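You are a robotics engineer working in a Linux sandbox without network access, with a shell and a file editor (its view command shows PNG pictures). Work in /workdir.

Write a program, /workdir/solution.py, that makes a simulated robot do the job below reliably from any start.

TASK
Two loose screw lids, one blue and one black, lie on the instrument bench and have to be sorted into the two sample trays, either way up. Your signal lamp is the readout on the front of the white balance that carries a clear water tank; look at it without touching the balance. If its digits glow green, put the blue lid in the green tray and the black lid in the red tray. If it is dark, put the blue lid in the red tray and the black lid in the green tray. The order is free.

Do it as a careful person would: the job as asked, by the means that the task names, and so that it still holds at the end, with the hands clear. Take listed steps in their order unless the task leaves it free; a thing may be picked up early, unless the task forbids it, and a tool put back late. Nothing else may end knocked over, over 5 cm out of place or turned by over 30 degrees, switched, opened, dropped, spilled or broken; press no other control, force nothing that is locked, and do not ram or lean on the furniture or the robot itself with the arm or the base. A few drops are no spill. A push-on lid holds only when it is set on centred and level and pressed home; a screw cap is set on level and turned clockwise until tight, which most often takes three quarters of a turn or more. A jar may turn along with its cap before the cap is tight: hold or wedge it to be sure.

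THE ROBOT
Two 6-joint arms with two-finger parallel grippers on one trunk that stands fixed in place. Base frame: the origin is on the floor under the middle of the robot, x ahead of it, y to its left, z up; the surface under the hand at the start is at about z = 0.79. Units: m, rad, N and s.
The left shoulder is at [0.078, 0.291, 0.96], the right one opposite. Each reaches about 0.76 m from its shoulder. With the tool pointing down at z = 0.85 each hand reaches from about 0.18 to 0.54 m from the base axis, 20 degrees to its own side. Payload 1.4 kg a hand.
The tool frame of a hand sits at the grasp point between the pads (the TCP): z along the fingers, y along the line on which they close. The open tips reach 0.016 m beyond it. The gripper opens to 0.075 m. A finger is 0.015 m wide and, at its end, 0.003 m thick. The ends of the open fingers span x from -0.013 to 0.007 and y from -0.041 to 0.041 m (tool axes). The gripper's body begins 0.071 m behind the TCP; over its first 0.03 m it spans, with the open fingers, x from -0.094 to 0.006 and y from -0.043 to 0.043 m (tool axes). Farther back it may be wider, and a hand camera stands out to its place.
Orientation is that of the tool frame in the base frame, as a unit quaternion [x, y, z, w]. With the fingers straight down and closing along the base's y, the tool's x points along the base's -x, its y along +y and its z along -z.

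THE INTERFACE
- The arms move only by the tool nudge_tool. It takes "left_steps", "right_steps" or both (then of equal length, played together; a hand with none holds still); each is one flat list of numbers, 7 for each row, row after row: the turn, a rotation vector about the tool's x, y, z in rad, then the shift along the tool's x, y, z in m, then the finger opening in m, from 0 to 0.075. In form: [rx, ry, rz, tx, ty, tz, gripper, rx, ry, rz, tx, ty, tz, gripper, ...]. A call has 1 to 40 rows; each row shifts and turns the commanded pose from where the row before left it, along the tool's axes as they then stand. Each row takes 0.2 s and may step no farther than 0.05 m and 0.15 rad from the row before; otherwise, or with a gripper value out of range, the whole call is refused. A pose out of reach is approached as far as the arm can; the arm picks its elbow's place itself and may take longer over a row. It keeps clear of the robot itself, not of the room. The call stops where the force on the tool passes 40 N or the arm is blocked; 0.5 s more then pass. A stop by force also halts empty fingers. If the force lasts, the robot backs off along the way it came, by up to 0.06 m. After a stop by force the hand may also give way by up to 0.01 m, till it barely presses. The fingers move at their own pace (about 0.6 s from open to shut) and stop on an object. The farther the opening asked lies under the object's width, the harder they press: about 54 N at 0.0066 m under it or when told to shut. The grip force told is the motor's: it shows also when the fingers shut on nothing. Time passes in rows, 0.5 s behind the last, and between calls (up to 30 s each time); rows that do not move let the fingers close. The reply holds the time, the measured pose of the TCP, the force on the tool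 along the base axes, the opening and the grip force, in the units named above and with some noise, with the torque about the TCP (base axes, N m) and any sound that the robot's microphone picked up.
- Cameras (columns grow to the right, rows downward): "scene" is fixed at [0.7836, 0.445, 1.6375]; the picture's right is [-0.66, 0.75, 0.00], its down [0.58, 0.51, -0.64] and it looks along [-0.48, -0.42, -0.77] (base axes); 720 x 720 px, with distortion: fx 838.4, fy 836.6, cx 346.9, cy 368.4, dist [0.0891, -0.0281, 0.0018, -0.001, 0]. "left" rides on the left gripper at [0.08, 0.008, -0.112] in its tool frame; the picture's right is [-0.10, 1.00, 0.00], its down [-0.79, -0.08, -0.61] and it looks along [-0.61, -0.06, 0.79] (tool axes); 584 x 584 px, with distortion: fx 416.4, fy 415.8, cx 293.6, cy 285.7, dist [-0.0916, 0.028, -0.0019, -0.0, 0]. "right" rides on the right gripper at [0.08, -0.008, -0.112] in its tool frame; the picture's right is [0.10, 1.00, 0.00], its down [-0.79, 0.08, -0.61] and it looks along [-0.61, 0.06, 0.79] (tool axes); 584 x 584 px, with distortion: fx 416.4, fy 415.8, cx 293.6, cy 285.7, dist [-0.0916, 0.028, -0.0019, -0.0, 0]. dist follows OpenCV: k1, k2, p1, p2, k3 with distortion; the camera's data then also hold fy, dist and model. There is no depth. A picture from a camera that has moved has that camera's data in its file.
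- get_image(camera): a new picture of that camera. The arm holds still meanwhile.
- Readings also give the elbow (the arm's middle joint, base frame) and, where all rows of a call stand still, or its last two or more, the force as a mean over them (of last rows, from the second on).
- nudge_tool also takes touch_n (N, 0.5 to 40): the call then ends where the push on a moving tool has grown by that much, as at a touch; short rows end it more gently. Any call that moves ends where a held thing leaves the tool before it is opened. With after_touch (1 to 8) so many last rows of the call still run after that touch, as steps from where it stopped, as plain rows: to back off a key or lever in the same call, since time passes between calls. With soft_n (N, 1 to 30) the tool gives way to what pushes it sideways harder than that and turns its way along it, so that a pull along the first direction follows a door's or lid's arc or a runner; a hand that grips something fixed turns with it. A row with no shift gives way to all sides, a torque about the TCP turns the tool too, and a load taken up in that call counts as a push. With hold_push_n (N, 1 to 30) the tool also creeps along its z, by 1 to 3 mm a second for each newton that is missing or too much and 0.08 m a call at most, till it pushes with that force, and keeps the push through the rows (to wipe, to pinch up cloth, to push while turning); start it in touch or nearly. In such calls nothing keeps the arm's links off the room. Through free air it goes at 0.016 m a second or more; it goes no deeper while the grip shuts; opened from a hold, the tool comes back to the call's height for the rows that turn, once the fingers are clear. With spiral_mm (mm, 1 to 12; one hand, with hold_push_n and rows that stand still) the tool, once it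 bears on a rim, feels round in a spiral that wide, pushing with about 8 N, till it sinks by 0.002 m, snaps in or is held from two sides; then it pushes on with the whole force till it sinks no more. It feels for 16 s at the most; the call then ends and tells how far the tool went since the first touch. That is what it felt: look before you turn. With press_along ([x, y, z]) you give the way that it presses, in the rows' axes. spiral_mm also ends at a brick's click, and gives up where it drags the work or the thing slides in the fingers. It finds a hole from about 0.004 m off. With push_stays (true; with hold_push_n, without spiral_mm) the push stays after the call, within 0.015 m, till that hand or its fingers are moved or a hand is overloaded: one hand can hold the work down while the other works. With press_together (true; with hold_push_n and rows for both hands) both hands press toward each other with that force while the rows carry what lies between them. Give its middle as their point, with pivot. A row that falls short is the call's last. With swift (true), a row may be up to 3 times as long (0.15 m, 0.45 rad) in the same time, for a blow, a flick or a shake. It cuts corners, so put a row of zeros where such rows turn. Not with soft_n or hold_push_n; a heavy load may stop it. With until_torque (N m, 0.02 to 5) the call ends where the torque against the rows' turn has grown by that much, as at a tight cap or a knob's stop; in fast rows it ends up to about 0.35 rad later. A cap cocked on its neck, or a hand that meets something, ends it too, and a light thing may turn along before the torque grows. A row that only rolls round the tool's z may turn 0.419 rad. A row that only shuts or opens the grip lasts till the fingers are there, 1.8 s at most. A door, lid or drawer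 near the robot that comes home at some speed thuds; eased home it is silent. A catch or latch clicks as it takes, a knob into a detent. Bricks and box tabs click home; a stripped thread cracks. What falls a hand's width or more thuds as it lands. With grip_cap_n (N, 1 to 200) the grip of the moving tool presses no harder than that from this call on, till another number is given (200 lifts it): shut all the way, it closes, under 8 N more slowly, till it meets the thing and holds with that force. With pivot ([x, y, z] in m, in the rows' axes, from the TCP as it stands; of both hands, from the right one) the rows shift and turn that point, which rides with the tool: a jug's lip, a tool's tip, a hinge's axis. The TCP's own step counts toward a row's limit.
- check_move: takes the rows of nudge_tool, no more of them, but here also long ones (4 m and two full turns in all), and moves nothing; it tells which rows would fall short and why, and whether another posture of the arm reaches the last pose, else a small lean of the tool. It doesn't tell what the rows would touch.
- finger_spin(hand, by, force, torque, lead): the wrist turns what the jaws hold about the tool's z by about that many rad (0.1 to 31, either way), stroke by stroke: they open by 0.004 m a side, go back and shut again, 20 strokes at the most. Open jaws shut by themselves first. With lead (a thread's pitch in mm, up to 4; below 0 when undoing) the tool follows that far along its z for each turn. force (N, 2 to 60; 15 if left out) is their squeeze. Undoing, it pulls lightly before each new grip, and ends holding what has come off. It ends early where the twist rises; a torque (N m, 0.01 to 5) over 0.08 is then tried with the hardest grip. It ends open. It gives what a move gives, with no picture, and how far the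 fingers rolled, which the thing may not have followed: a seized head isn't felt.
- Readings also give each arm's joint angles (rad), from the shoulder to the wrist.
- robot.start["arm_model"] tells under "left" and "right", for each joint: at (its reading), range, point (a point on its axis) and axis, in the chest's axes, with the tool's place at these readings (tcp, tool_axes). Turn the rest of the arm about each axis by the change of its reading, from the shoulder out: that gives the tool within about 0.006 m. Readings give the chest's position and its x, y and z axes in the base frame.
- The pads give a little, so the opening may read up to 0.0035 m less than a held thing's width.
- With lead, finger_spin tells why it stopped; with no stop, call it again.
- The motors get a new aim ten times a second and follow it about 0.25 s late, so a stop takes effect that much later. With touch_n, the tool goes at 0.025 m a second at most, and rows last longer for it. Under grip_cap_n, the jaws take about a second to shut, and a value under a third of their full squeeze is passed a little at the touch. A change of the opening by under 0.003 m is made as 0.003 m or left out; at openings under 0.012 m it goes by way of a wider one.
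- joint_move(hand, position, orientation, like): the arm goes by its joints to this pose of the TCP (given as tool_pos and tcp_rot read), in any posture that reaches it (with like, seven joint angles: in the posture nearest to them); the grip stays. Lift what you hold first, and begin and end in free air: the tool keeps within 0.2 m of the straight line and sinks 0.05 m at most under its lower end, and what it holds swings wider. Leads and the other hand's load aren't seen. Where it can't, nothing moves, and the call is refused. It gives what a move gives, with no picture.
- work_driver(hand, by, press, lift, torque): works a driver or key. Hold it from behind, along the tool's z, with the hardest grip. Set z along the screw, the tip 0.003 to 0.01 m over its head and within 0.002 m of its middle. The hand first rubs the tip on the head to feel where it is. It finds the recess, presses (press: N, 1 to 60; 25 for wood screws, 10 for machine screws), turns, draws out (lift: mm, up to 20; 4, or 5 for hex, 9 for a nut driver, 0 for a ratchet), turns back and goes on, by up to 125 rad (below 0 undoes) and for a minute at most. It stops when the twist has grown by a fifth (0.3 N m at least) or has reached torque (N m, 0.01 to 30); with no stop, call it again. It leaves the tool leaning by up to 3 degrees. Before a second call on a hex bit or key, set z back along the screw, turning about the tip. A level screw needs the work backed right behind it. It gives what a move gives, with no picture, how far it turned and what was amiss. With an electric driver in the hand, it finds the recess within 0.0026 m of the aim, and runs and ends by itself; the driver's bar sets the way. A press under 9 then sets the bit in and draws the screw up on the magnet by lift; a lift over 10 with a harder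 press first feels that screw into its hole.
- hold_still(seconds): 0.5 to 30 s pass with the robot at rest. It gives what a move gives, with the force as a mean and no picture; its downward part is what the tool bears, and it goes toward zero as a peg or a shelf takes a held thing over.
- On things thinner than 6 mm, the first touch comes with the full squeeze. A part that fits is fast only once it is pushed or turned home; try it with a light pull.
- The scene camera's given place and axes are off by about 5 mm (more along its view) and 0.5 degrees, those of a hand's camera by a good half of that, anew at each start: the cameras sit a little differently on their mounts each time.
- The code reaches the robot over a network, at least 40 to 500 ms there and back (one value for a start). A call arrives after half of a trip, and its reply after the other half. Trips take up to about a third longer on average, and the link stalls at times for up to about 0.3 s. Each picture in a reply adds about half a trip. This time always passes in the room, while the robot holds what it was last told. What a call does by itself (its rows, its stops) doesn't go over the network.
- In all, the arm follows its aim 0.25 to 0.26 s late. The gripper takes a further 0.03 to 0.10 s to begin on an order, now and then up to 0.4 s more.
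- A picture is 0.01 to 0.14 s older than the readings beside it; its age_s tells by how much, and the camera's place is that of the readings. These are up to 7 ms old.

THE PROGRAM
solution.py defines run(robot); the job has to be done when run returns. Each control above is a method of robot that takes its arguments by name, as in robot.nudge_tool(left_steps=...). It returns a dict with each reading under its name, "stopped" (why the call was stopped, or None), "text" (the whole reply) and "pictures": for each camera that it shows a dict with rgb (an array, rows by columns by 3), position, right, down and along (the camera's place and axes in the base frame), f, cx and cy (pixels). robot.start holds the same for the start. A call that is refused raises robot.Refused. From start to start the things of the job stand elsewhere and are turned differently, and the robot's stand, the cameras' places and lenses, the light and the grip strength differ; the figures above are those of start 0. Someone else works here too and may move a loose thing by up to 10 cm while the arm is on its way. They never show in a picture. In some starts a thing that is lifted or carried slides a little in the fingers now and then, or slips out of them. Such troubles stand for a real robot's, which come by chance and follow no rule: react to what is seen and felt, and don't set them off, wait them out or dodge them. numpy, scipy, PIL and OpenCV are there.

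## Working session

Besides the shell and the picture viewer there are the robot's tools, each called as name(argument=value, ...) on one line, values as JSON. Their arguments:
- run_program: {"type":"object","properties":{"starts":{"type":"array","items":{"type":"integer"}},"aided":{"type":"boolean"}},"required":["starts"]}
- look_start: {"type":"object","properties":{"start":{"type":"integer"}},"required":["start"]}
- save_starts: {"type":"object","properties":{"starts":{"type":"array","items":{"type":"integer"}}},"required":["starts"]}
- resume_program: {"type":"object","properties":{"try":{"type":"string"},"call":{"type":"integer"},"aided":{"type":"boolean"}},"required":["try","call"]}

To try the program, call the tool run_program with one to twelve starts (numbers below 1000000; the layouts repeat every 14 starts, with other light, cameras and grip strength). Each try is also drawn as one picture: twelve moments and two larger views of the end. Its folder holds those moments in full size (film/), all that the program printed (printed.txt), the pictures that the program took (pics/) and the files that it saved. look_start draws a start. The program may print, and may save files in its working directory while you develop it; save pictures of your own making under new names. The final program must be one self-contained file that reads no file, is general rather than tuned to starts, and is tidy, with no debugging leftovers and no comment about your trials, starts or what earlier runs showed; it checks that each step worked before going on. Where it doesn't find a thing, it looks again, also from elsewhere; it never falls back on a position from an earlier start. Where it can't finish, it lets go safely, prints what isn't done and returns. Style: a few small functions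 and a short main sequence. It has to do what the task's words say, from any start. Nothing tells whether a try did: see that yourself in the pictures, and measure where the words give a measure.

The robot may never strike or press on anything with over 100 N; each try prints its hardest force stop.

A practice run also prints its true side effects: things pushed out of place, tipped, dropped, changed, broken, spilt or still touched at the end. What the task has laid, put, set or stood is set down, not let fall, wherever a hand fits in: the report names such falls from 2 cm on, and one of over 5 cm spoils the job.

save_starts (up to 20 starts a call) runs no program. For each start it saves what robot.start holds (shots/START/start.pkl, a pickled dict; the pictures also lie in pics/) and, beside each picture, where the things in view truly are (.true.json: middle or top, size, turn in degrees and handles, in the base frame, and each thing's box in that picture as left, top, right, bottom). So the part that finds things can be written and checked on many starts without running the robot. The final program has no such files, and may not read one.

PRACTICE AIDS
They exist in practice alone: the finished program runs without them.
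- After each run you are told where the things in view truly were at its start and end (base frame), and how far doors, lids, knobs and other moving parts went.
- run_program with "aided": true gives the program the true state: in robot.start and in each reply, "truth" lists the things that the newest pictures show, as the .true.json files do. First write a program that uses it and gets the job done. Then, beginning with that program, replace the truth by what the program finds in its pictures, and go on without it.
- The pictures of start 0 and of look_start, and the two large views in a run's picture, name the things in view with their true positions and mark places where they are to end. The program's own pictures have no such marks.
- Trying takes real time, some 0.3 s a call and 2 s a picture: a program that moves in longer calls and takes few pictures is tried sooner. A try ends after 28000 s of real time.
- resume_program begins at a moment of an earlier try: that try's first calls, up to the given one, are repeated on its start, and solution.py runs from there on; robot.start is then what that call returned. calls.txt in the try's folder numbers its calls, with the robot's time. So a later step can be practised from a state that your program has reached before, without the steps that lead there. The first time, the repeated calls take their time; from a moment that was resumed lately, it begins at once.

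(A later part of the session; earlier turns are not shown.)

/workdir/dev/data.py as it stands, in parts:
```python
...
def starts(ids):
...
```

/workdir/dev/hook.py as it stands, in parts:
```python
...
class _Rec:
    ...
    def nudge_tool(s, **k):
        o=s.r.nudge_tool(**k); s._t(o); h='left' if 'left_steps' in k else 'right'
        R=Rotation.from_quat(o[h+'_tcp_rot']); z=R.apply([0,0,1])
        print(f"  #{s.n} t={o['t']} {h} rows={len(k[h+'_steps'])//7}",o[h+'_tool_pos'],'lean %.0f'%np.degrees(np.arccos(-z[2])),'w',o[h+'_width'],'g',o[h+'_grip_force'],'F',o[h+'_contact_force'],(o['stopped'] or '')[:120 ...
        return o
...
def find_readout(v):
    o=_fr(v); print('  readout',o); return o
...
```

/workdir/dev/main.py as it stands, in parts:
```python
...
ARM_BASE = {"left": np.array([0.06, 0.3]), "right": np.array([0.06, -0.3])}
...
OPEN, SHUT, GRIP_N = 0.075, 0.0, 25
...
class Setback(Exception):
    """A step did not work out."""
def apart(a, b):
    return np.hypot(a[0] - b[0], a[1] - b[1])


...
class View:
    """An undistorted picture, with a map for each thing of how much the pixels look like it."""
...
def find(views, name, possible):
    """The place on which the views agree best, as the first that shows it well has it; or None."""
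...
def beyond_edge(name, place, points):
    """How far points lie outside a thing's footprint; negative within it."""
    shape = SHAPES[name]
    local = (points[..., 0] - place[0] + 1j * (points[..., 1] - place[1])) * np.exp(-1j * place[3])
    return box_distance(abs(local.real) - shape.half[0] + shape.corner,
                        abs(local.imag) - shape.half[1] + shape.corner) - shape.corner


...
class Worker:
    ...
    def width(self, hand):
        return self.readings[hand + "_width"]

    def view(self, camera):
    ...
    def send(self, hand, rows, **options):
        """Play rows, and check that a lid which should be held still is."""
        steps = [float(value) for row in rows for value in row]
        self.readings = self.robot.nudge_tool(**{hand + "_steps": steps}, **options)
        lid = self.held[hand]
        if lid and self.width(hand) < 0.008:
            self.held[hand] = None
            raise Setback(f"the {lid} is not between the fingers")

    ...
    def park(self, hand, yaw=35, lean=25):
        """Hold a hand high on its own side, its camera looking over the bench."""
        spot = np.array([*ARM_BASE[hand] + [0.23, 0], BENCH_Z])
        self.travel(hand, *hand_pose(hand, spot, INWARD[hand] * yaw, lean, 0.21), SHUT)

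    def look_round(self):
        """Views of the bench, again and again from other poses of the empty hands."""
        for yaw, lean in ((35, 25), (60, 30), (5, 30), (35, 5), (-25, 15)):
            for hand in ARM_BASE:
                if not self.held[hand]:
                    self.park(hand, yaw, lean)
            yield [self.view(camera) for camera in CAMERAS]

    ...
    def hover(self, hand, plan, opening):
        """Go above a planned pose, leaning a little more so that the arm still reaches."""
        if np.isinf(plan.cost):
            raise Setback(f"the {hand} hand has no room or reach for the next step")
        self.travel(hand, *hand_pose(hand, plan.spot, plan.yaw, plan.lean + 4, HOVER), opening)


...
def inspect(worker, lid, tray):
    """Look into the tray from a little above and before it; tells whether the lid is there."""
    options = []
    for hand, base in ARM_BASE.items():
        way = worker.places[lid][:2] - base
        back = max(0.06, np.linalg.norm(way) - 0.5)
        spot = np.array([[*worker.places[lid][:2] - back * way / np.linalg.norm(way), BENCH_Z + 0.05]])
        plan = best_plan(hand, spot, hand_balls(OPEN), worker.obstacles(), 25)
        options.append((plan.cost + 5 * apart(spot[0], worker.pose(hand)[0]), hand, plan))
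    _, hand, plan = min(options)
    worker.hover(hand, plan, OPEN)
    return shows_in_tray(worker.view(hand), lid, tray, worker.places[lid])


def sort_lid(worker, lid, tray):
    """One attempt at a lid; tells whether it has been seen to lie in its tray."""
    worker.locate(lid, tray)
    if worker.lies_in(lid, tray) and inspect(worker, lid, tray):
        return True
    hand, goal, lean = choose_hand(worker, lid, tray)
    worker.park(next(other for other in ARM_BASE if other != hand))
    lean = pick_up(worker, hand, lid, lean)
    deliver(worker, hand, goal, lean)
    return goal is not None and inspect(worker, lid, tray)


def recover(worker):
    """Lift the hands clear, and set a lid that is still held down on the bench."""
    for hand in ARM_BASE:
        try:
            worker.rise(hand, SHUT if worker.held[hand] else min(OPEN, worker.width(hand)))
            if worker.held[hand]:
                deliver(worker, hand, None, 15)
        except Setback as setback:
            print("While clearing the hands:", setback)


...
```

View /workdir/runs/005_start11/film.png

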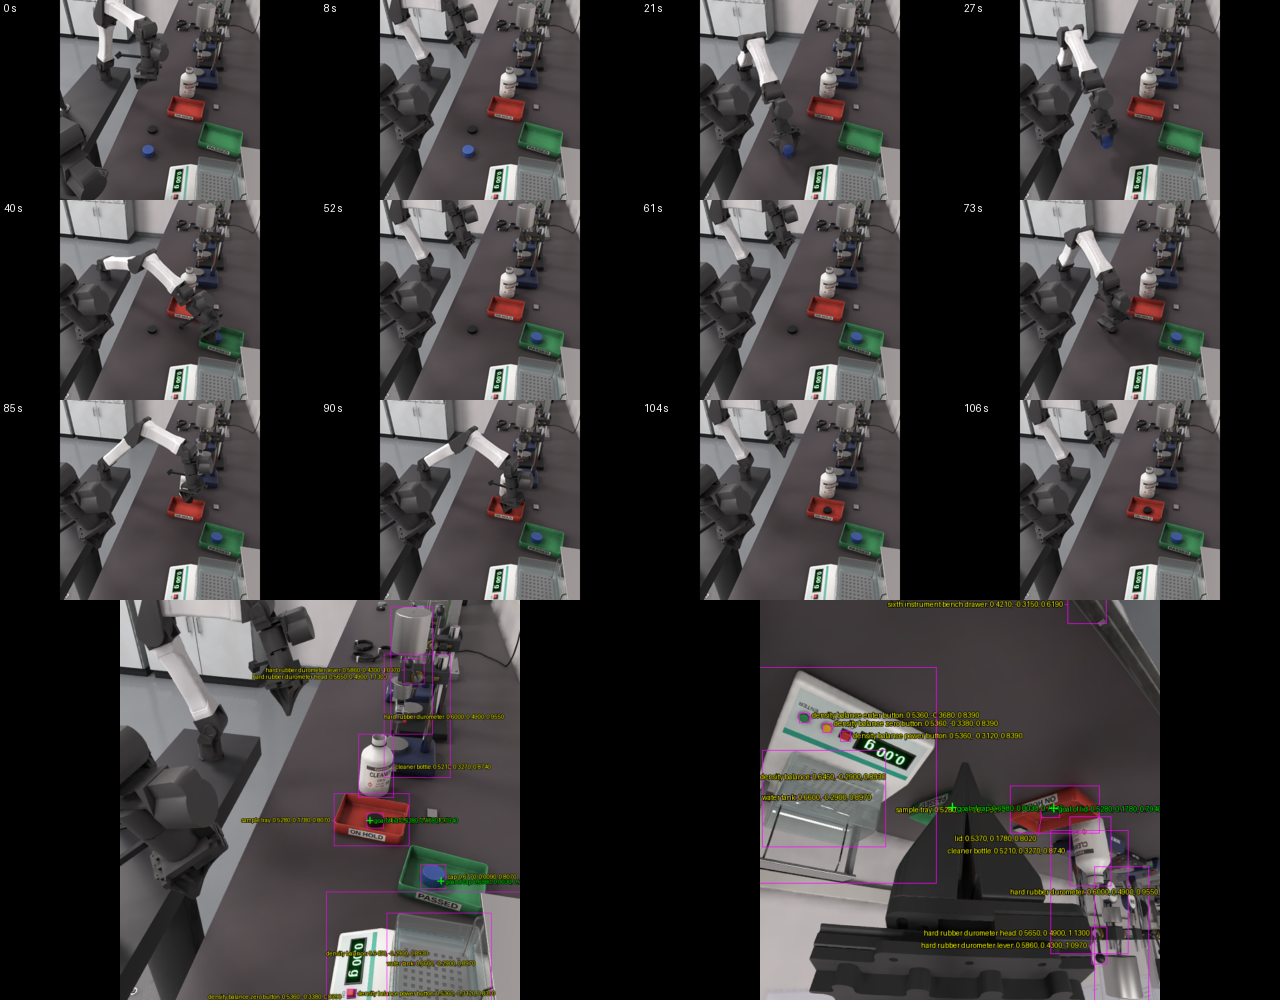

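```bash
cd /workdir; ls runs/005_start11 runs/005_start11/pics | head -80; cat dev/data.py dev/ev2.py dev/ev3.py dev/mont.py
```

```text
runs/005_start11:
calls.txt
film
film.png
pics
printed.txt
solution.py

runs/005_start11/pics:
000_left.json
000_left.png
000_right.json
000_right.png
000_scene.json
000_scene.png
003_scene.json
003_scene.png
004_right.json
004_right.png
005_left.json
005_left.png
006_scene.json
006_scene.png
007_right.json
007_right.png
008_left.json
008_left.png
012_left.json
012_left.png
014_left.json
014_left.png
021_left.json
021_left.png
027_left.json
027_left.png
029_left.json
029_left.png
041_right.json
041_right.png
045_scene.json
045_scene.png
046_right.json
046_right.png
047_left.json
047_left.png
050_right.json
050_right.png
052_scene.json
052_scene.png
053_right.json
053_right.png
054_left.json
054_left.png
058_left.json
058_left.png
061_left.json
061_left.png
068_left.json
068_left.png
074_left.json
074_left.png
077_left.json
077_left.png
088_right.json
088_right.png
094_scene.json
094_scene.png
095_right.json
095_right.png
096_left.json
096_left.png
import pickle,json,numpy as np,os
def starts(ids):
    for i in ids:
        s=pickle.load(open(f'/workdir/shots/{i}/start.pkl','rb'))
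        T={}; 
        for j in (i%14,i%14+14,i%14+28,i):
            if not os.path.exists(f'/workdir/shots/{j}'): continue
            for c in ['scene','left','right']:
                for t in json.load(open(f'/workdir/shots/{j}/pics/000_{c}.true.json'))['things']: T.setdefault(t['name'],t)
        T.setdefault('density balance',{'centre':[T['cap']['centre'][0]+0.245,T['cap']['centre'][1]-0.17,0.893]})
        boxes={c:{t['name']:t.get('box') for t in json.load(open(f'/workdir/shots/{i}/pics/000_{c}.true.json'))['things']} for c in ['scene','left','right']}
        yield i,s,T,boxes
import sys,time; sys.path.insert(0,'/workdir/dev')
from data import *; from main import *
TN={'blue lid':'cap','black lid':'lid','green tray':'tray pass','red tray':'tray hold','bottle':'cleaner bottle'}
np.set_printoptions(suppress=True,precision=3,linewidth=200)
E={n:[] for n in TN}; RO=[]
for i,s,T,B in starts(range(int(sys.argv[1]),int(sys.argv[2]))):
    views=[View(s['pictures'][c]) for c in('scene','right','left')]
    for n,tn in TN.items():
        p=find(views,n); t=np.array(T[tn].get('centre',T[tn].get('top'))) if tn in T else None
        if t is None: continue
        e=None if p is None else apart(p,t)
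        if e is None or e>0.025: print(i,n,'found',p,'true',t)
        else: E[n].append(e)
    b=T['density balance']['centre']; ro=[find_readout(v) for v in views]
    RO.append(''.join({True:'L',False:'D',None:'?'}[g] if p is not None else '-' for p,g in ro))
    for p,g in ro:
        if p is not None and (apart(p,[b[0]-.112,b[1]+.04])>0.04 or abs(np.angle(np.exp(1j*p[3])))>0.15): print(i,'readout off',p,b)
print({n:(len(e),round(max(e),3)) for n,e in E.items()}); print(' '.join(RO))
import sys,time; sys.path.insert(0,'/workdir/dev')
from data import *; from main import *; import main
from ov import project
np.set_printoptions(suppress=True,precision=3,linewidth=200)
def darken(p,place,colour):
    """paint the digits out: fill the window's inside"""
    v=View(p); hit=[]
    g=main.glows
    main.glows=lambda view,c:(hit.append(c),g(view,c))[1]
    find_readout(v); main.glows=g
    K=np.array([[p['f'],0,p['cx']],[0,p['fy'],p['cy']],[0,0,1]]); im=cv2.undistort(p['rgb'],K,p['dist'])
    m=cv2.erode(cv2.drawContours(np.zeros(im.shape[:2],np.uint8),[hit[-1]],0,1,-1),np.ones((3,3)))
    im[m>0]=np.clip(np.array(colour)+np.random.randn(int(m.sum()),3)*3,0,255)
    return dict(p,rgb=im,dist=np.zeros(5))
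if __name__=='__main__':
  RO=[];DK=[]
  for i,s,T,B in starts(range(40)):
    pics=[s['pictures'][c] for c in('scene','right','left')]; views=[View(p) for p in pics]
    b=T['density balance']['centre']; ro=[find_readout(v) for v in views]
    f=lambda r:''.join({True:'L',False:'D',None:'-'}[g] for p,g in r)
    RO.append(f(ro))
    for p,g in ro:
        if p is not None and (apart(p,[b[0]-.112,b[1]+.04])>0.04 or abs(np.angle(np.exp(1j*p[3])))>0.15): print(i,'readout off',p,b)
    if ro[0][1]: DK.append(f([find_readout(View(darken(pics[0],ro[0][0],c))) for c in((5,8,5),(10,40,15),(60,70,62))]))
    if 'cleaner bottle' in T:
        t=T['cleaner bottle']['centre']
        print(i,[[('T' if apart(p,t)<0.05 else 'f')+'%.2f'%sc for sc,p in sightings(v,'bottle')] for v in views],end='; ')
  print();print(' '.join(RO)); print(' '.join(DK))
import pickle,cv2,numpy as np,sys
def load(i): return pickle.load(open(f'/workdir/shots/{i}/start.pkl','rb'))
if __name__=='__main__':
    cam=sys.argv[1]; out=sys.argv[2]; ids=[int(a) for a in sys.argv[3:]]
    ims=[]
    for i in ids:
        im=load(i)['pictures'][cam]['rgb'][:,:,::-1].copy()
        im=cv2.resize(im,(600,600),interpolation=cv2.INTER_AREA)
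        cv2.putText(im,str(i),(10,30),0,1,(0,255,255),2)
        ims.append(im)
    while len(ims)%3: ims.append(np.zeros_like(ims[0]))
    cv2.imwrite(out,np.vstack([np.hstack(ims[k:k+3]) for k in range(0,len(ims),3)]))
```

```bash
cd /workdir; cp dev/main.py dev/main_v2.py; python - <<'E'
s=open('dev/main.py').read()
s=s.replace('''        self.readings = self.robot.nudge_tool(**{hand + "_steps": steps}, **options)
''','''        try:
            self.readings = self.robot.nudge_tool(**{hand + "_steps": steps}, **options)
        except self.robot.Refused as refusal:
            raise Setback(f"a move was refused: {refusal}") from refusal
''')
s=s.replace('''        return self.readings[hand + "_width"]
''','''        return np.clip(self.readings[hand + "_width"], SHUT, OPEN)
''')
s=s.replace('''    def look_round(self):''','''    def make_way_for(self, hand):
        self.park("left" if hand == "right" else "right")

    def look_round(self):''')
s=s.replace('''    _, hand, plan = min(options)
    worker.hover(hand, plan, OPEN)
''','''    _, hand, plan = min(options)
    worker.make_way_for(hand)
    worker.hover(hand, plan, OPEN)
''')
s=s.replace('''    worker.park(next(other for other in ARM_BASE if other != hand))
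''','''    worker.make_way_for(hand)
''')
s=s.replace("else min(OPEN, worker.width(hand)))","else worker.width(hand))")
open('dev/main.py','w').write(s)
E
cat > dev/ev2.py <<'E'
import sys,time; sys.path.insert(0,'/workdir/dev')
from data import *; from main import *
TN={'blue lid':'cap','black lid':'lid','green tray':'tray pass','red tray':'tray hold','bottle':'cleaner bottle'}
np.set_printoptions(suppress=True,precision=3,linewidth=200)
E={n:[] for n in TN}; RO=[]
for i,s,T,B in starts(range(int(sys.argv[1]),int(sys.argv[2]))):
    views=[View(s['pictures'][c]) for c in('scene','right','left')]
    b=T['density balance']['centre']; ro=[find_readout(v) for v in views]
    bal=np.array([b[0],b[1],0.79,0])
    for n,tn in TN.items():
        p=find(views,n,lambda q: beyond_edge('balance',bal,q)>(0.035 if n=='bottle' else 0)); t=np.array(T[tn].get('centre',T[tn].get('top'))) if tn in T else None
        if t is None: continue
        e=None if p is None else apart(p,t)
        if e is None or e>0.025: print(i,n,'found',p,'true',t)
        else: E[n].append(e)
    RO.append(f'{i}:'+''.join('-' if r is None else 'L' if r[0] else 'D' for r in ro))
    for r in ro:
        if r is not None and (apart(r[1],[b[0]-.112,b[1]+.04])>0.04 or abs(np.angle(np.exp(1j*r[1][3])))>0.15): print(i,'readout off',r[1],b)
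print({n:(len(e),round(max(e),3)) for n,e in E.items()}); print(' '.join(RO))
E
time python dev/ev2.py 0 40; cat dev/main.py dev/hook.py > solution.py
```

```text
3 bottle found None true [0.48  0.389 0.874]
12 bottle found None true [0.605 0.334 0.874]
15 green tray found [ 0.553 -0.097  0.79   1.317] true [ 0.581 -0.082  0.794]
18 bottle found [0.387 0.259 0.79  0.   ] true [0.628 0.3   0.874]
19 bottle found None true [0.528 0.312 0.874]
20 bottle found None true [0.655 0.358 0.874]
21 bottle found None true [0.61  0.352 0.874]
24 bottle found None true [0.684 0.281 0.874]
26 bottle found None true [0.605 0.334 0.874]
30 green tray found [0.642 0.002 0.79  0.169] true [ 0.63  -0.035  0.794]
30 bottle found [0.557 0.365 0.79  0.   ] true [0.568 0.335 0.874]
34 bottle found None true [0.655 0.358 0.874]
35 bottle found [0.535 0.173 0.79  0.   ] true [0.61  0.352 0.874]
38 bottle found None true [0.684 0.281 0.874]
{'blue lid': (40, np.float64(0.019)), 'black lid': (40, np.float64(0.018)), 'green tray': (38, np.float64(0.018)), 'red tray': (40, np.float64(0.021)), 'bottle': (28, np.float64(0.021))}
0:L-- 1:L-- 2:L-- 3:L-- 4:L-- 5:--- 6:L-- 7:L-- 8:L-- 9:--- 10:L-- 11:L-- 12:L-- 13:L-- 14:L-- 15:L-- 16:L-- 17:--- 18:L-- 19:L-- 20:L-- 21:L-- 22:L-- 23:L-- 24:L-- 25:L-- 26:--- 27:L-- 28:--- 29:L-- 30:L-- 31:L-- 32:L-- 33:L-- 34:L-- 35:L-- 36:L-- 37:L-- 38:L-- 39:L--
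real	2m11.988s
user	2m14.820s
sys	0m3.924s
```

run_program(starts=[0,1,2,5], aided=true)

```text
start 0: the program ran to its end; ended at 93 s after 73 calls; force stops 0; side effects: none; picture: runs/006_start0/film.png
truly, at the start (base frame, m): cap middle [0.4, -0.07, 0.803], turned -90.0 degrees; tray pass top [0.599, 0.042, 0.794], turned -71.0 degrees; lid middle [0.39, 0.06, 0.798], turned -90.0 degrees; tray hold top [0.403, 0.312, 0.794], turned 82.0 degrees; sample tray middle [0.403, 0.312, 0.807], turned 82.0 degrees; density balance enter button middle [0.536, -0.318, 0.839], slid to -0.0 (shut 0.0, open 0.003); density balance zero button middle [0.536, -0.288, 0.839], slid to -0.0 (shut 0.0, open 0.003); cleaner bottle middle [0.578, 0.258, 0.874], turned 26.0 degrees; density balance power button middle [0.536, -0.262, 0.839], slid to -0.0 (shut 0.0, open 0.003); sample tray middle [0.599, 0.042, 0.807], turned -71.0 degrees; fifth instrument bench drawer middle [0.421, 0.145, 0.619], slid to 0.0 (shut 0.0, open 0.36); sixth instrument bench drawer middle [0.421, -0.265, 0.619], slid to 0.0 (shut 0.0, open 0.36); water tank middle [0.66, -0.24, 0.897], turned -90.0 degrees; density balance middle [0.645, -0.24, 0.893], turned -90.0 degrees; hard rubber durometer lever middle [0.586, 0.48, 1.097], turned to 0.5 degrees (shut 0.0, open 70.0)
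truly, at the end (base frame, m): cap middle [0.606, 0.035, 0.807], turned -55.0 degrees; tray pass top [0.598, 0.037, 0.794], turned -72.0 degrees; lid middle [0.402, 0.308, 0.802], turned -52.0 degrees; tray hold top [0.407, 0.31, 0.794], turned 82.0 degrees; sample tray middle [0.407, 0.31, 0.807], turned 82.0 degrees; density balance enter button middle [0.536, -0.318, 0.839], slid to -0.0 (shut 0.0, open 0.003); density balance zero button middle [0.536, -0.288, 0.839], slid to -0.0 (shut 0.0, open 0.003); density balance power button middle [0.536, -0.262, 0.839], slid to -0.0 (shut 0.0, open 0.003); cleaner bottle middle [0.578, 0.258, 0.874], turned 26.0 degrees; hard rubber durometer lever middle [0.586, 0.48, 1.097], turned to 0.5 degrees (shut 0.0, open 70.0); hard rubber durometer power button middle [0.55, 0.482, 0.837], slid to -0.0 (shut 0.0, open 0.003); hard rubber durometer head middle [0.565, 0.54, 1.13], slid to 0.0003 (shut 0.0, open 0.036); water tank middle [0.66, -0.24, 0.897], turned -90.0 degrees; sixth instrument bench drawer middle [0.421, -0.265, 0.619], slid to 0.0 (shut 0.0, open 0.36); hard rubber durometer middle [0.6, 0.54, 0.955], turned -90.0 degrees; density balance middle [0.645, -0.24, 0.893], turned -90.0 degrees
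truly, parts that move: density balance enter button slides from 0 (shut) to 3 (open) mm: -0 at the start, -0 to -0 on the way, -0 at the end; density balance zero button slides from 0 (shut) to 3 (open) mm: -0 at the start, -0 to -0 on the way, -0 at the end; density balance power button slides from 0 (shut) to 3 (open) mm: -0 at the start, -0 to -0 on the way, -0 at the end; fifth instrument bench drawer slides from 0 (shut) to 360 (open) mm: 0 at the start, 0 to 0 on the way, 0 at the end; sixth instrument bench drawer slides from 0 (shut) to 360 (open) mm: 0 at the start, 0 to 0 on the way, 0 at the end; hard rubber durometer lever turns from 0 (shut) to 70 (open) degrees: 0.5 at the start, 0.5 to 0.5 on the way, 0.5 at the end; hard rubber durometer head slides from 0 (shut) to 36 (open) mm: 0.3 at the start, 0.3 to 0.3 on the way, 0.3 at the end; hard rubber durometer power button slides from 0 (shut) to 3 (open) mm: -0 at the start, -0 to -0 on the way, -0 at the end
=2 [0.3888, 0.0555, 0.8086] lean 20 w 0.0748 g 0.0 F [0.7, -0.9, 7.2]  
  #52 t=66.7 left rows=2 [0.3889, 0.056, 0.8081] lean 20 w 0.0748 g 0.0 F [-1.1, 1.3, 7.8]  
  lower -> 4.5 mm xy err [ 1. -1.]
  look left black lid 3 [0.3939 0.051  0.7832 0.    ] err mm [ 4 -9 -7] rel [  1.  -2. -18.]
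  #54 t=70.8 left rows=3 [0.3876, 0.0522, 0.8073] lean 21 w 0.0403 g 26.8 F [-0.3, -0.9, 8.8]  
  #55 t=72.6 left rows=6 [0.3834, 0.0588, 0.8599] lean 18 w 0.0403 g 26.4 F [-0.9, 1.7, -3.5]  
  plan left 77 cost 0.00 [0.391  0.2998 0.794 ] yaw 0 lean 20
  #56 t=75.1 left rows=9 [0.3856, 0.2978, 0.8869] lean 24 w 0.0403 g 26.0 F [0.6, -1.6, 0.3]  
  #57 t=75.9 left rows=1 [0.3851, 0.2992, 0.8841] lean 25 w 0.0403 g 26.5 F [-3.2, 0.0, 0.8]  
  look left red tray 20 [0.4092 0.3084 0.7837 1.4873] err mm [ 6 -4 -6] rel [ 18.   9. -94.]
  plan left 77 cost 0.03 [0.4092 0.3084 0.7877] yaw 0 lean 25
  #59 t=77.2 left rows=1 [0.4057, 0.3081, 0.878] lean 29 w 0.0403 g 26.4 F [-0.6, -2.4, 2.2]  
  look left red tray 1 [0.4098 0.3074 0.7844 1.491 ] err mm [ 7 -5 -6] rel [ -2.  -1. -88.]
  #61 t=79.7 left rows=8 [0.4004, 0.3097, 0.8174] lean 25 w 0.0403 g 26.3 F [-3.2, 0.0, 1.7]  
  #62 t=80.7 left rows=2 [0.4009, 0.3085, 0.8111] lean 24 w 0.0403 g 27.0 F [-2.0, -0.1, 2.9]  
  #63 t=81.7 left rows=2 [0.4039, 0.3082, 0.8108] lean 25 w 0.0403 g 26.7 F [-2.7, 0.1, 7.1]  
  #64 t=82.7 left rows=2 [0.4056, 0.3081, 0.8095] lean 26 w 0.0403 g 26.5 F [-2.5, 0.3, 10.4]  
  lower -> 4.4 mm xy err [ 2. -0.]
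  #65 t=84.6 left rows=3 [0.4053, 0.3088, 0.8102] lean 26 w 0.0563 g 0.1 F [-0.7, -0.7, 0.3]  
  #66 t=86.2 left rows=5 [0.4006, 0.3074, 0.8645] lean 24 w 0.0563 g 0.0 F [1.8, 1.7, -3.0]  
  plan left 1 cost 0.49 [0.3492 0.3069 0.84  ] yaw 30 lean 30
  plan right 1 cost 0.00 [0.3089 0.1336 0.84  ] yaw 0 lean 25
  #67 t=87.8 left rows=5 [0.3484, 0.3021, 0.9332] lean 35 w 0.0751 g 0.1 F [-1.0, 2.9, -1.6]  
  #68 t=88.6 left rows=1 [0.3425, 0.3036, 0.9278] lean 34 w 0.0751 g 0.0 F [2.7, 0.6, 0.3]  
  in tray black lid True [array([1.  , 0.31, 1.  ]), array([0.32, 1.  , 0.97]), array([0.31, 0.97, 1.  ])]
  #70 t=92.7 left rows=10 [0.2836, 0.3045, 1.0153] lean 24 w 0.0 g 10.8 F [-2.5, -1.7, -3.9]  
  note blue lid [0.597 0.022] err mm [ -9 -13  -4]; black lid [0.39  0.296] err mm [-12 -12  -4]; green tray [0.589 0.024] err mm [ -9 -13   0]; red tray [0.394 0.298] err mm [-13 -12   0]; bottle [0.565 0.247] err mm [-13 -11   0]
The blue lid is in the green tray.
The black lid is in the red tray.

start 1: the program ran to its end; ended at 120 s after 98 calls; force stops 0; side effects: none; picture: runs/006_start1/film.png
truly, at the start (base frame, m): cap middle [0.35, -0.12, 0.803], turned -90.0 degrees; tray pass top [0.581, -0.082, 0.794], turned 166.0 degrees; lid middle [0.34, 0.01, 0.798], turned -90.0 degrees; tray hold top [0.477, 0.125, 0.794], turned 117.0 degrees; density balance power button middle [0.486, -0.312, 0.839], slid to -0.0 (shut 0.0, open 0.003); sample tray middle [0.477, 0.125, 0.807], turned 117.0 degrees; density balance zero button middle [0.486, -0.338, 0.839], slid to -0.0 (shut 0.0, open 0.003); cleaner bottle middle [0.435, 0.31, 0.874], turned 108.0 degrees; density balance enter button middle [0.486, -0.368, 0.839], slid to -0.0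 (shut 0.0, open 0.003); water tank middle [0.61, -0.29, 0.897], turned -90.0 degrees; sample tray middle [0.581, -0.082, 0.807], turned 166.0 degrees; density balance middle [0.595, -0.29, 0.893], turned -90.0 degrees; fifth instrument bench drawer middle [0.371, 0.095, 0.619], slid to 0.0 (shut 0.0, open 0.36); sixth instrument bench drawer middle [0.371, -0.315, 0.619], slid to 0.0 (shut 0.0, open 0.36)
truly, at the end (base frame, m): cap middle [0.572, -0.072, 0.807], turned -88.0 degrees; tray pass top [0.579, -0.078, 0.794], turned 166.0 degrees; lid middle [0.481, 0.131, 0.802], turned -54.0 degrees; tray hold top [0.479, 0.124, 0.794], turned 117.0 degrees; cleaner bottle middle [0.435, 0.31, 0.874], turned 108.0 degrees; density balance power button middle [0.486, -0.312, 0.839], slid to -0.0 (shut 0.0, open 0.003); density balance zero button middle [0.486, -0.338, 0.839], slid to -0.0 (shut 0.0, open 0.003); density balance enter button middle [0.486, -0.368, 0.839], slid to -0.0 (shut 0.0, open 0.003); hard rubber durometer lever middle [0.536, 0.43, 1.097], turned to 0.5 degrees (shut 0.0, open 70.0); hard rubber durometer power button middle [0.5, 0.432, 0.837], slid to -0.0 (shut 0.0, open 0.003); hard rubber durometer head middle [0.515, 0.49, 1.13], slid to 0.0003 (shut 0.0, open 0.036); sample tray middle [0.479, 0.124, 0.807], turned 117.0 degrees; water tank middle [0.61, -0.29, 0.897], turned -90.0 degrees; hard rubber durometer middle [0.55, 0.49, 0.955], turned -90.0 degrees; density balance middle [0.595, -0.29, 0.893], turned -90.0 degrees; sixth instrument bench drawer middle [0.371, -0.315, 0.619], slid to 0.0 (shut 0.0, open 0.36)
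truly, parts that move: density balance power button slides from 0 (shut) to 3 (open) mm: -0 at the start, -0 to -0 on the way, -0 at the end; density balance zero button slides from 0 (shut) to 3 (open) mm: -0 at the start, -0 to -0 on the way, -0 at the end; density balance enter button slides from 0 (shut) to 3 (open) mm: -0 at the start, -0 to -0 on the way, -0 at the end; fifth instrument bench drawer slides from 0 (shut) to 360 (open) mm: 0 at the start, 0 to 0 on the way, 0 at the end; sixth instrument bench drawer slides from 0 (shut) to 360 (open) mm: 0 at the start, 0 to 0 on the way, 0 at the end; hard rubber durometer lever turns from 0 (shut) to 70 (open) degrees: 0.5 at the start, 0.5 to 0.5 on the way, 0.5 at the end; hard rubber durometer head slides from 0 (shut) to 36 (open) mm: 0.3 at the start, 0.3 to 0.3 on the way, 0.3 at the end; hard rubber durometer power button slides from 0 (shut) to 3 (open) mm: -0 at the start, -0 to -0 on the way, -0 at the end
lean 15 w 0.0745 g 0.0 F [0.6, -1.2, 5.4]  
  lower -> 2.0 mm xy err [-0.  1.]
  look left black lid 6 [0.3471 0.0145 0.7852 0.    ] err mm [ 7  4 -5] rel [  3.  -6. -15.]
  #78 t=97.1 left rows=3 [0.3423, 0.0218, 0.807] lean 16 w 0.0407 g 22.6 F [-1.0, 0.5, 4.4]  
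  #79 t=99.0 left rows=6 [0.3397, 0.0251, 0.868] lean 14 w 0.0407 g 23.4 F [-0.9, 0.7, -1.7]  
  plan left 77 cost 0.11 [0.4774 0.1224 0.794 ] yaw 15 lean 15
  #80 t=101.0 left rows=6 [0.4718, 0.1213, 0.8914] lean 20 w 0.0407 g 22.9 F [-8.6, 3.2, -1.7]  
  #81 t=101.9 left rows=1 [0.471, 0.1238, 0.8815] lean 19 w 0.0407 g 21.9 F [-8.0, 3.6, -1.2]  
  look left red tray 12 [0.4784 0.1348 0.7854 2.0469] err mm [ 1 10 -5] rel [  2.  12. -89.]
  plan left 77 cost 0.12 [0.4784 0.1348 0.7894] yaw 15 lean 15
  #83 t=103.3 left rows=1 [0.4752, 0.1336, 0.877] lean 19 w 0.0407 g 22.4 F [0.4, -0.1, 1.2]  
  look left red tray 0 [0.4781 0.1351 0.7855 2.0464] err mm [ 1 10 -4] rel [ -2.   2. -85.]
  #85 t=106.0 left rows=8 [0.4744, 0.1367, 0.8224] lean 16 w 0.0407 g 22.7 F [-4.6, 1.7, 1.8]  
  #86 t=107.1 left rows=2 [0.4731, 0.1362, 0.8155] lean 15 w 0.0407 g 22.2 F [0.6, -0.4, 0.6]  
  #87 t=108.1 left rows=2 [0.4737, 0.1359, 0.8126] lean 15 w 0.0407 g 22.7 F [-1.5, -0.8, 3.0]  
  #88 t=109.2 left rows=2 [0.475, 0.1352, 0.8123] lean 15 w 0.0407 g 22.7 F [-2.4, 1.2, 4.1]  
  #89 t=110.3 left rows=2 [0.475, 0.1348, 0.812] lean 15 w 0.0407 g 22.0 F [2.1, -1.6, 8.3]  
  lower -> 5.3 mm xy err [ 2. -1.]
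  #90 t=112.2 left rows=3 [0.4758, 0.1345, 0.8093] lean 16 w 0.0556 g 0.1 F [0.1, -0.7, 6.5]  
  #91 t=114.1 left rows=6 [0.4709, 0.1374, 0.8596] lean 13 w 0.0556 g 0.0 F [-2.4, 1.0, -2.1]  
  plan left 1 cost 1.01 [0.4226 0.1569 0.84  ] yaw -15 lean 15
  plan right 1 cost 0.05 [0.4067 0.0603 0.84  ] yaw 0 lean 30
  #92 t=115.8 left rows=5 [0.4226, 0.1578, 0.9333] lean 20 w 0.0747 g 0.1 F [7.3, -2.3, 1.7]  
  #93 t=116.6 left rows=1 [0.4173, 0.1601, 0.9285] lean 19 w 0.0747 g 0.1 F [2.7, -2.0, 1.6]  
  in tray black lid True [array([1.  , 0.33, 1.  ]), array([0.61, 0.  , 0.22]), array([0.39, 0.83, 0.83]), array([0.38, 0.  , 0.27])]
  #95 t=119.2 left rows=8 [0.2849, 0.3063, 1.0153] lean 25 w 0.0347 g 0.1 F [4.1, 0.5, 1.7]  
  note blue lid [ 0.572 -0.076] err mm [ 0 -4 -4]; black lid [0.481 0.128] err mm [ 0 -3 -4]; green tray [ 0.579 -0.08 ] err mm [ 0 -2  0]; red tray [0.479 0.122] err mm [ 0 -2  0]; bottle [0.423 0.318] err mm [-12   8   0]
The blue lid is in the green tray.
The black lid is in the red tray.

start 2: the program ran to its end; ended at 86 s after 69 calls; force stops 0; side effects: none; picture: runs/006_start2/film.png
truly, at the start (base frame, m): cap middle [0.4, -0.12, 0.803], turned -90.0 degrees; tray pass top [0.63, -0.035, 0.794], turned 100.0 degrees; lid middle [0.39, 0.01, 0.798], turned -90.0 degrees; tray hold top [0.363, 0.219, 0.794], turned 18.0 degrees; sample tray middle [0.363, 0.219, 0.807], turned 18.0 degrees; density balance power button middle [0.536, -0.312, 0.839], slid to -0.0 (shut 0.0, open 0.003); density balance zero button middle [0.536, -0.338, 0.839], slid to -0.0 (shut 0.0, open 0.003); cleaner bottle middle [0.568, 0.335, 0.874], turned 146.0 degrees; density balance enter button middle [0.536, -0.368,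 0.839], slid to -0.0 (shut 0.0, open 0.003); sample tray middle [0.63, -0.035, 0.807], turned 100.0 degrees; fifth instrument bench drawer middle [0.421, 0.095, 0.619], slid to 0.0 (shut 0.0, open 0.36); water tank middle [0.66, -0.29, 0.897], turned -90.0 degrees; density balance middle [0.645, -0.29, 0.893], turned -90.0 degrees; sixth instrument bench drawer middle [0.421, -0.315, 0.619], slid to 0.0 (shut 0.0, open 0.36); hard rubber durometer lever middle [0.586, 0.43, 1.097], turned to 0.5 degrees (shut 0.0, open 70.0); gauge block middle [0.68, 0.24, 0.795], turned -90.0 degrees
truly, at the end (base frame, m): cap middle [0.629, -0.048, 0.807], turned -108.0 degrees; tray pass top [0.631, -0.038, 0.794], turned 100.0 degrees; lid middle [0.353, 0.21, 0.802], turned -79.0 degrees; tray hold top [0.362, 0.214, 0.794], turned 18.0 degrees; sample tray middle [0.362, 0.214, 0.807], turned 18.0 degrees; density balance power button middle [0.536, -0.312, 0.839], slid to -0.0 (shut 0.0, open 0.003); density balance zero button middle [0.536, -0.338, 0.839], slid to -0.0 (shut 0.0, open 0.003); density balance enter button middle [0.536, -0.368, 0.839], slid to -0.0 (shut 0.0, open 0.003); cleaner bottle middle [0.568, 0.335, 0.874], turned 146.0 degrees; hard rubber durometer lever middle [0.586, 0.43, 1.097], turned to 0.5 degrees (shut 0.0, open 70.0); hard rubber durometer power button middle [0.55, 0.432, 0.837], slid to -0.0 (shut 0.0, open 0.003); hard rubber durometer head middle [0.565, 0.49, 1.13], slid to 0.0003 (shut 0.0, open 0.036); water tank middle [0.66, -0.29, 0.897], turned -90.0 degrees; hard rubber durometer middle [0.6, 0.49, 0.955], turned -90.0 degrees; density balance middle [0.645, -0.29, 0.893], turned -90.0 degrees; sixth instrument bench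 drawer middle [0.421, -0.315, 0.619], slid to 0.0 (shut 0.0, open 0.36)
truly, parts that move: density balance power button slides from 0 (shut) to 3 (open) mm: -0 at the start, -0 to -0 on the way, -0 at the end; density balance zero button slides from 0 (shut) to 3 (open) mm: -0 at the start, -0 to -0 on the way, -0 at the end; density balance enter button slides from 0 (shut) to 3 (open) mm: -0 at the start, -0 to -0 on the way, -0 at the end; fifth instrument bench drawer slides from 0 (shut) to 360 (open) mm: 0 at the start, 0 to 0 on the way, 0 at the end; sixth instrument bench drawer slides from 0 (shut) to 360 (open) mm: 0 at the start, 0 to 0 on the way, 0 at the end; hard rubber durometer lever turns from 0 (shut) to 70 (open) degrees: 0.5 at the start, 0.5 to 0.5 on the way, 0.5 at the end; hard rubber durometer head slides from 0 (shut) to 36 (open) mm: 0.3 at the start, 0.3 to 0.3 on the way, 0.3 at the end; hard rubber durometer power button slides from 0 (shut) to 3 (open) mm: -0 at the start, -0 to -0 on the way, -0 at the end
0.1 F [1.7, -2.8, 1.4]  
  #47 t=61.5 left rows=2 [0.3894, 0.0187, 0.8112] lean 15 w 0.0748 g 0.0 F [0.5, -1.0, 1.9]  
  #48 t=62.5 left rows=2 [0.3897, 0.0186, 0.8063] lean 15 w 0.0748 g 0.1 F [3.6, -3.4, 2.4]  
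  #49 t=63.6 left rows=2 [0.3887, 0.0178, 0.8058] lean 15 w 0.0748 g 0.1 F [-4.1, 4.1, 4.5]  
  lower -> 0.1 mm xy err [ 0. -0.]
  look left black lid 6 [0.396  0.0102 0.785  0.    ] err mm [ 6  0 -5] rel [  4.  -4. -14.]
  #51 t=66.8 left rows=3 [0.3885, 0.0155, 0.8053] lean 15 w 0.0406 g 23.2 F [0.5, -1.3, 4.5]  
  #52 t=68.6 left rows=6 [0.3844, 0.0186, 0.8635] lean 13 w 0.0406 g 23.0 F [-1.4, 2.2, -2.4]  
  plan left 77 cost 0.14 [0.3547 0.2152 0.794 ] yaw -15 lean 15
  #53 t=70.8 left rows=7 [0.3514, 0.2171, 0.8888] lean 19 w 0.0406 g 22.9 F [1.2, 0.0, 0.7]  
  #54 t=71.6 left rows=1 [0.3507, 0.2175, 0.8853] lean 20 w 0.0406 g 22.8 F [0.2, -0.7, 1.7]  
  look left red tray 7 [0.361  0.2182 0.7845 0.3396] err mm [-2 -1 -5] rel [  6.   4. -94.]
  #56 t=74.1 left rows=8 [0.3504, 0.2181, 0.823] lean 15 w 0.0406 g 22.9 F [-2.1, 1.6, 2.2]  
  #57 t=75.1 left rows=2 [0.3499, 0.2188, 0.817] lean 15 w 0.0406 g 23.1 F [-1.1, 1.1, 1.0]  
  #58 t=76.1 left rows=2 [0.3513, 0.2172, 0.8116] lean 15 w 0.0406 g 22.6 F [0.1, 0.8, 1.7]  
  #59 t=77.1 left rows=2 [0.3505, 0.2174, 0.8082] lean 15 w 0.0406 g 22.5 F [0.4, 0.7, 5.2]  
  #60 t=78.1 left rows=2 [0.3506, 0.2172, 0.808] lean 15 w 0.0406 g 22.4 F [-1.1, 1.5, 11.3]  
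  lower -> -3.3 mm xy err [ 0. -1.]
  #61 t=79.5 left rows=3 [0.3544, 0.2178, 0.8081] lean 16 w 0.0556 g 0.1 F [-0.5, 0.9, 9.7]  
  #62 t=81.3 left rows=6 [0.3482, 0.2194, 0.8677] lean 14 w 0.0556 g 0.1 F [-5.1, 1.8, -2.7]  
  plan left 1 cost 1.51 [0.297  0.2318 0.84  ] yaw 15 lean 20
  plan right 1 cost 0.04 [0.3083 0.134  0.84  ] yaw 0 lean 30
  #63 t=83.0 left rows=5 [0.2964, 0.2288, 0.9322] lean 25 w 0.0746 g 0.0 F [2.5, 0.2, 0.9]  
  #64 t=83.8 left rows=1 [0.291, 0.232, 0.9282] lean 24 w 0.0746 g 0.1 F [4.3, 0.7, 1.5]  
  in tray black lid True [array([1.  , 0.34, 1.  ]), array([0.35, 0.65, 0.57]), array([0.34, 0.  , 0.18]), array([0.3 , 0.  , 0.23])]
  #66 t=85.7 left rows=5 [0.2811, 0.3032, 1.0145] lean 24 w 0.0426 g 0.0 F [0.0, -0.8, -2.0]  
  note blue lid [ 0.621 -0.051] err mm [-8 -3 -4]; black lid [0.341 0.209] err mm [-12  -1  -4]; green tray [ 0.623 -0.04 ] err mm [-8 -2  0]; red tray [0.354 0.21 ] err mm [-8 -4  0]; bottle [0.557 0.335] err mm [-11   0   0]
The blue lid is in the green tray.
The black lid is in the red tray.

start 5: the program ran to its end; ended at 121 s after 84 calls; force stops 0; side effects: none; picture: runs/006_start5/film.png
truly, at the start (base frame, m): cap middle [0.45, -0.12, 0.803], turned -90.0 degrees; tray pass top [0.623, -0.067, 0.794], turned -67.0 degrees; lid middle [0.44, 0.01, 0.798], turned -90.0 degrees; tray hold top [0.59, 0.162, 0.794], turned 173.0 degrees; density balance power button middle [0.586, -0.312, 0.839], slid to -0.0 (shut 0.0, open 0.003); cleaner bottle middle [0.528, 0.312, 0.874], turned -172.0 degrees; sample tray middle [0.623, -0.067, 0.807], turned -67.0 degrees; sample tray middle [0.59, 0.162, 0.807], turned 173.0 degrees; sixth instrument bench drawer middle [0.471, -0.315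, 0.619], slid to 0.0 (shut 0.0, open 0.36); water tank middle [0.71, -0.29, 0.897], turned -90.0 degrees
truly, at the end (base frame, m): cap middle [0.638, -0.074, 0.807], turned -89.0 degrees; tray pass top [0.63, -0.072, 0.794], turned -67.0 degrees; lid middle [0.588, 0.161, 0.802], turned -46.0 degrees; tray hold top [0.59, 0.162, 0.794], turned 173.0 degrees; cleaner bottle middle [0.528, 0.312, 0.874], turned -172.0 degrees; density balance power button middle [0.586, -0.312, 0.839], slid to -0.0 (shut 0.0, open 0.003); density balance zero button middle [0.586, -0.338, 0.839], slid to -0.0 (shut 0.0, open 0.003); density balance enter button middle [0.586, -0.368, 0.839], slid to -0.0 (shut 0.0, open 0.003); hard rubber durometer lever middle [0.636, 0.43, 1.097], turned to 0.5 degrees (shut 0.0, open 70.0); hard rubber durometer power button middle [0.6, 0.432, 0.837], slid to -0.0 (shut 0.0, open 0.003); hard rubber durometer head middle [0.615, 0.49, 1.13], slid to 0.0003 (shut 0.0, open 0.036); sample tray middle [0.59, 0.162, 0.807], turned 173.0 degrees; sixth instrument bench drawer middle [0.471, -0.315, 0.619], slid to 0.0 (shut 0.0, open 0.36); hard rubber durometer middle [0.65, 0.49, 0.955], turned -90.0 degrees; water tank middle [0.71, -0.29, 0.897], turned -90.0 degrees
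truly, parts that move: density balance power button slides from 0 (shut) to 3 (open) mm: -0 at the start, -0 to -0 on the way, -0 at the end; sixth instrument bench drawer slides from 0 (shut) to 360 (open) mm: 0 at the start, 0 to 0 on the way, 0 at the end; hard rubber durometer lever turns from 0 (shut) to 70 (open) degrees: 0.5 at the start, 0.5 to 0.5 on the way, 0.5 at the end; hard rubber durometer power button slides from 0 (shut) to 3 (open) mm: -0 at the start, -0 to -0 on the way, -0 at the end; hard rubber durometer head slides from 0 (shut) to 36 (open) mm: 0.3 at the start, 0.3 to 0.3 on the way, 0.3 at the end; density balance zero button slides from 0 (shut) to 3 (open) mm: -0 at the start, -0 to -0 on the way, -0 at the end; density balance enter button slides from 0 (shut) to 3 (open) mm: -0 at the start, -0 to -0 on the way, -0 at the end; fifth instrument bench drawer slides from 0 (shut) to 360 (open) mm: 0 at the start, 0 to 0 on the way, 0 at the end
 4] rel [  5.  -2. -83.]
  #66 t=93.1 left rows=7 [0.585, 0.1591, 0.8326] lean 26 w 0.0406 g 21.0 F [-4.1, 1.3, -0.6]  
  #67 t=94.2 left rows=2 [0.5867, 0.158, 0.8263] lean 25 w 0.0406 g 21.1 F [-5.9, 0.8, -0.4]  
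  #68 t=95.4 left rows=2 [0.5865, 0.1582, 0.8208] lean 25 w 0.0406 g 21.3 F [-5.9, 0.8, 0.8]  
  #69 t=96.6 left rows=2 [0.5875, 0.1582, 0.8179] lean 26 w 0.0406 g 20.8 F [1.0, -0.8, 2.5]  
  #70 t=97.8 left rows=2 [0.5872, 0.1584, 0.8158] lean 25 w 0.0406 g 20.5 F [-8.8, 1.4, 2.2]  
  #71 t=98.9 left rows=2 [0.5875, 0.158, 0.8158] lean 25 w 0.0406 g 21.0 F [6.1, -2.7, 5.9]  
  lower -> -0.4 mm xy err [ 2. -1.]
  #72 t=100.9 left rows=3 [0.5872, 0.1576, 0.817] lean 25 w 0.0557 g 0.1 F [-3.3, 0.0, 0.0]  
  #73 t=102.7 left rows=5 [0.5822, 0.1592, 0.86] lean 23 w 0.0557 g 0.1 F [-6.3, 2.1, -3.8]  
  plan left 1 cost 4.29 [0.5339 0.1742 0.84  ] yaw 15 lean 35
  plan right 1 cost 0.00 [0.4386 0.0266 0.84  ] yaw 0 lean 25
  #74 t=105.7 left rows=5 [0.5799, 0.1612, 0.9451] lean 23 w 0.0 g 0.0 F [-2.4, 0.5, -0.5]  ["left hand out of reach, approached as far as the arm can: row 4 (row 4: the arm can't take that pose from this posture; short by 0.023 m and 0.0 rad)"]
  #75 t=106.6 left rows=2 [0.5755, 0.1618, 0.9295] lean 21 w 0.0 g 0.1 F [1.6, -0.7, -4.1]  ["left hand out of reach, approached as far as the arm can: row 1 (row 1: the arm can't take that pose from this posture; short by 0.02 m and 0.0 rad)"]
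  #76 t=107.6 left rows=3 [0.5788, 0.1606, 0.9444] lean 23 w 0.0 g 0.0 F [1.1, 0.0, -3.2]  ["left hand out of reach, approached as far as the arm can: row 1 (row 1: the arm can't take that pose from this posture; short by 0.018 m and 0.017 rad"]
  #77 t=110.8 left rows=12 [0.2887, 0.305, 1.0228] lean 26 w 0.0 g 0.1 F [3.8, -2.1, 3.1]  
  #78 t=111.8 left rows=1 [0.2842, 0.3047, 1.0173] lean 25 w 0.0 g 0.0 F [2.6, -0.5, 2.3]  
  #79 t=115.1 right rows=13 [0.4332, 0.0219, 0.9265] lean 29 w 0.0751 g 0.1 F [-6.2, -6.5, -2.6]  
  in tray black lid True [array([1.  , 0.28, 0.97]), array([0.42, 0.  , 0.28]), array([0.42, 0.  , 0.26]), array([0.31, 0.02, 0.25])]
  #81 t=119.2 right rows=13 [0.2839, -0.3019, 1.0138] lean 24 w 0.0113 g 0.1 F [-2.9, 1.5, -4.1]  
  note blue lid [ 0.636 -0.084] err mm [ -2 -10  -4]; black lid [0.587 0.15 ] err mm [ -1 -11  -4]; green tray [ 0.628 -0.084] err mm [ -2 -12   0]; red tray [0.588 0.148] err mm [ -2 -14   0]; bottle [0.526 0.302] err mm [ -2 -10   0]
The blue lid is in the green tray.
The black lid is in the red tray.
```

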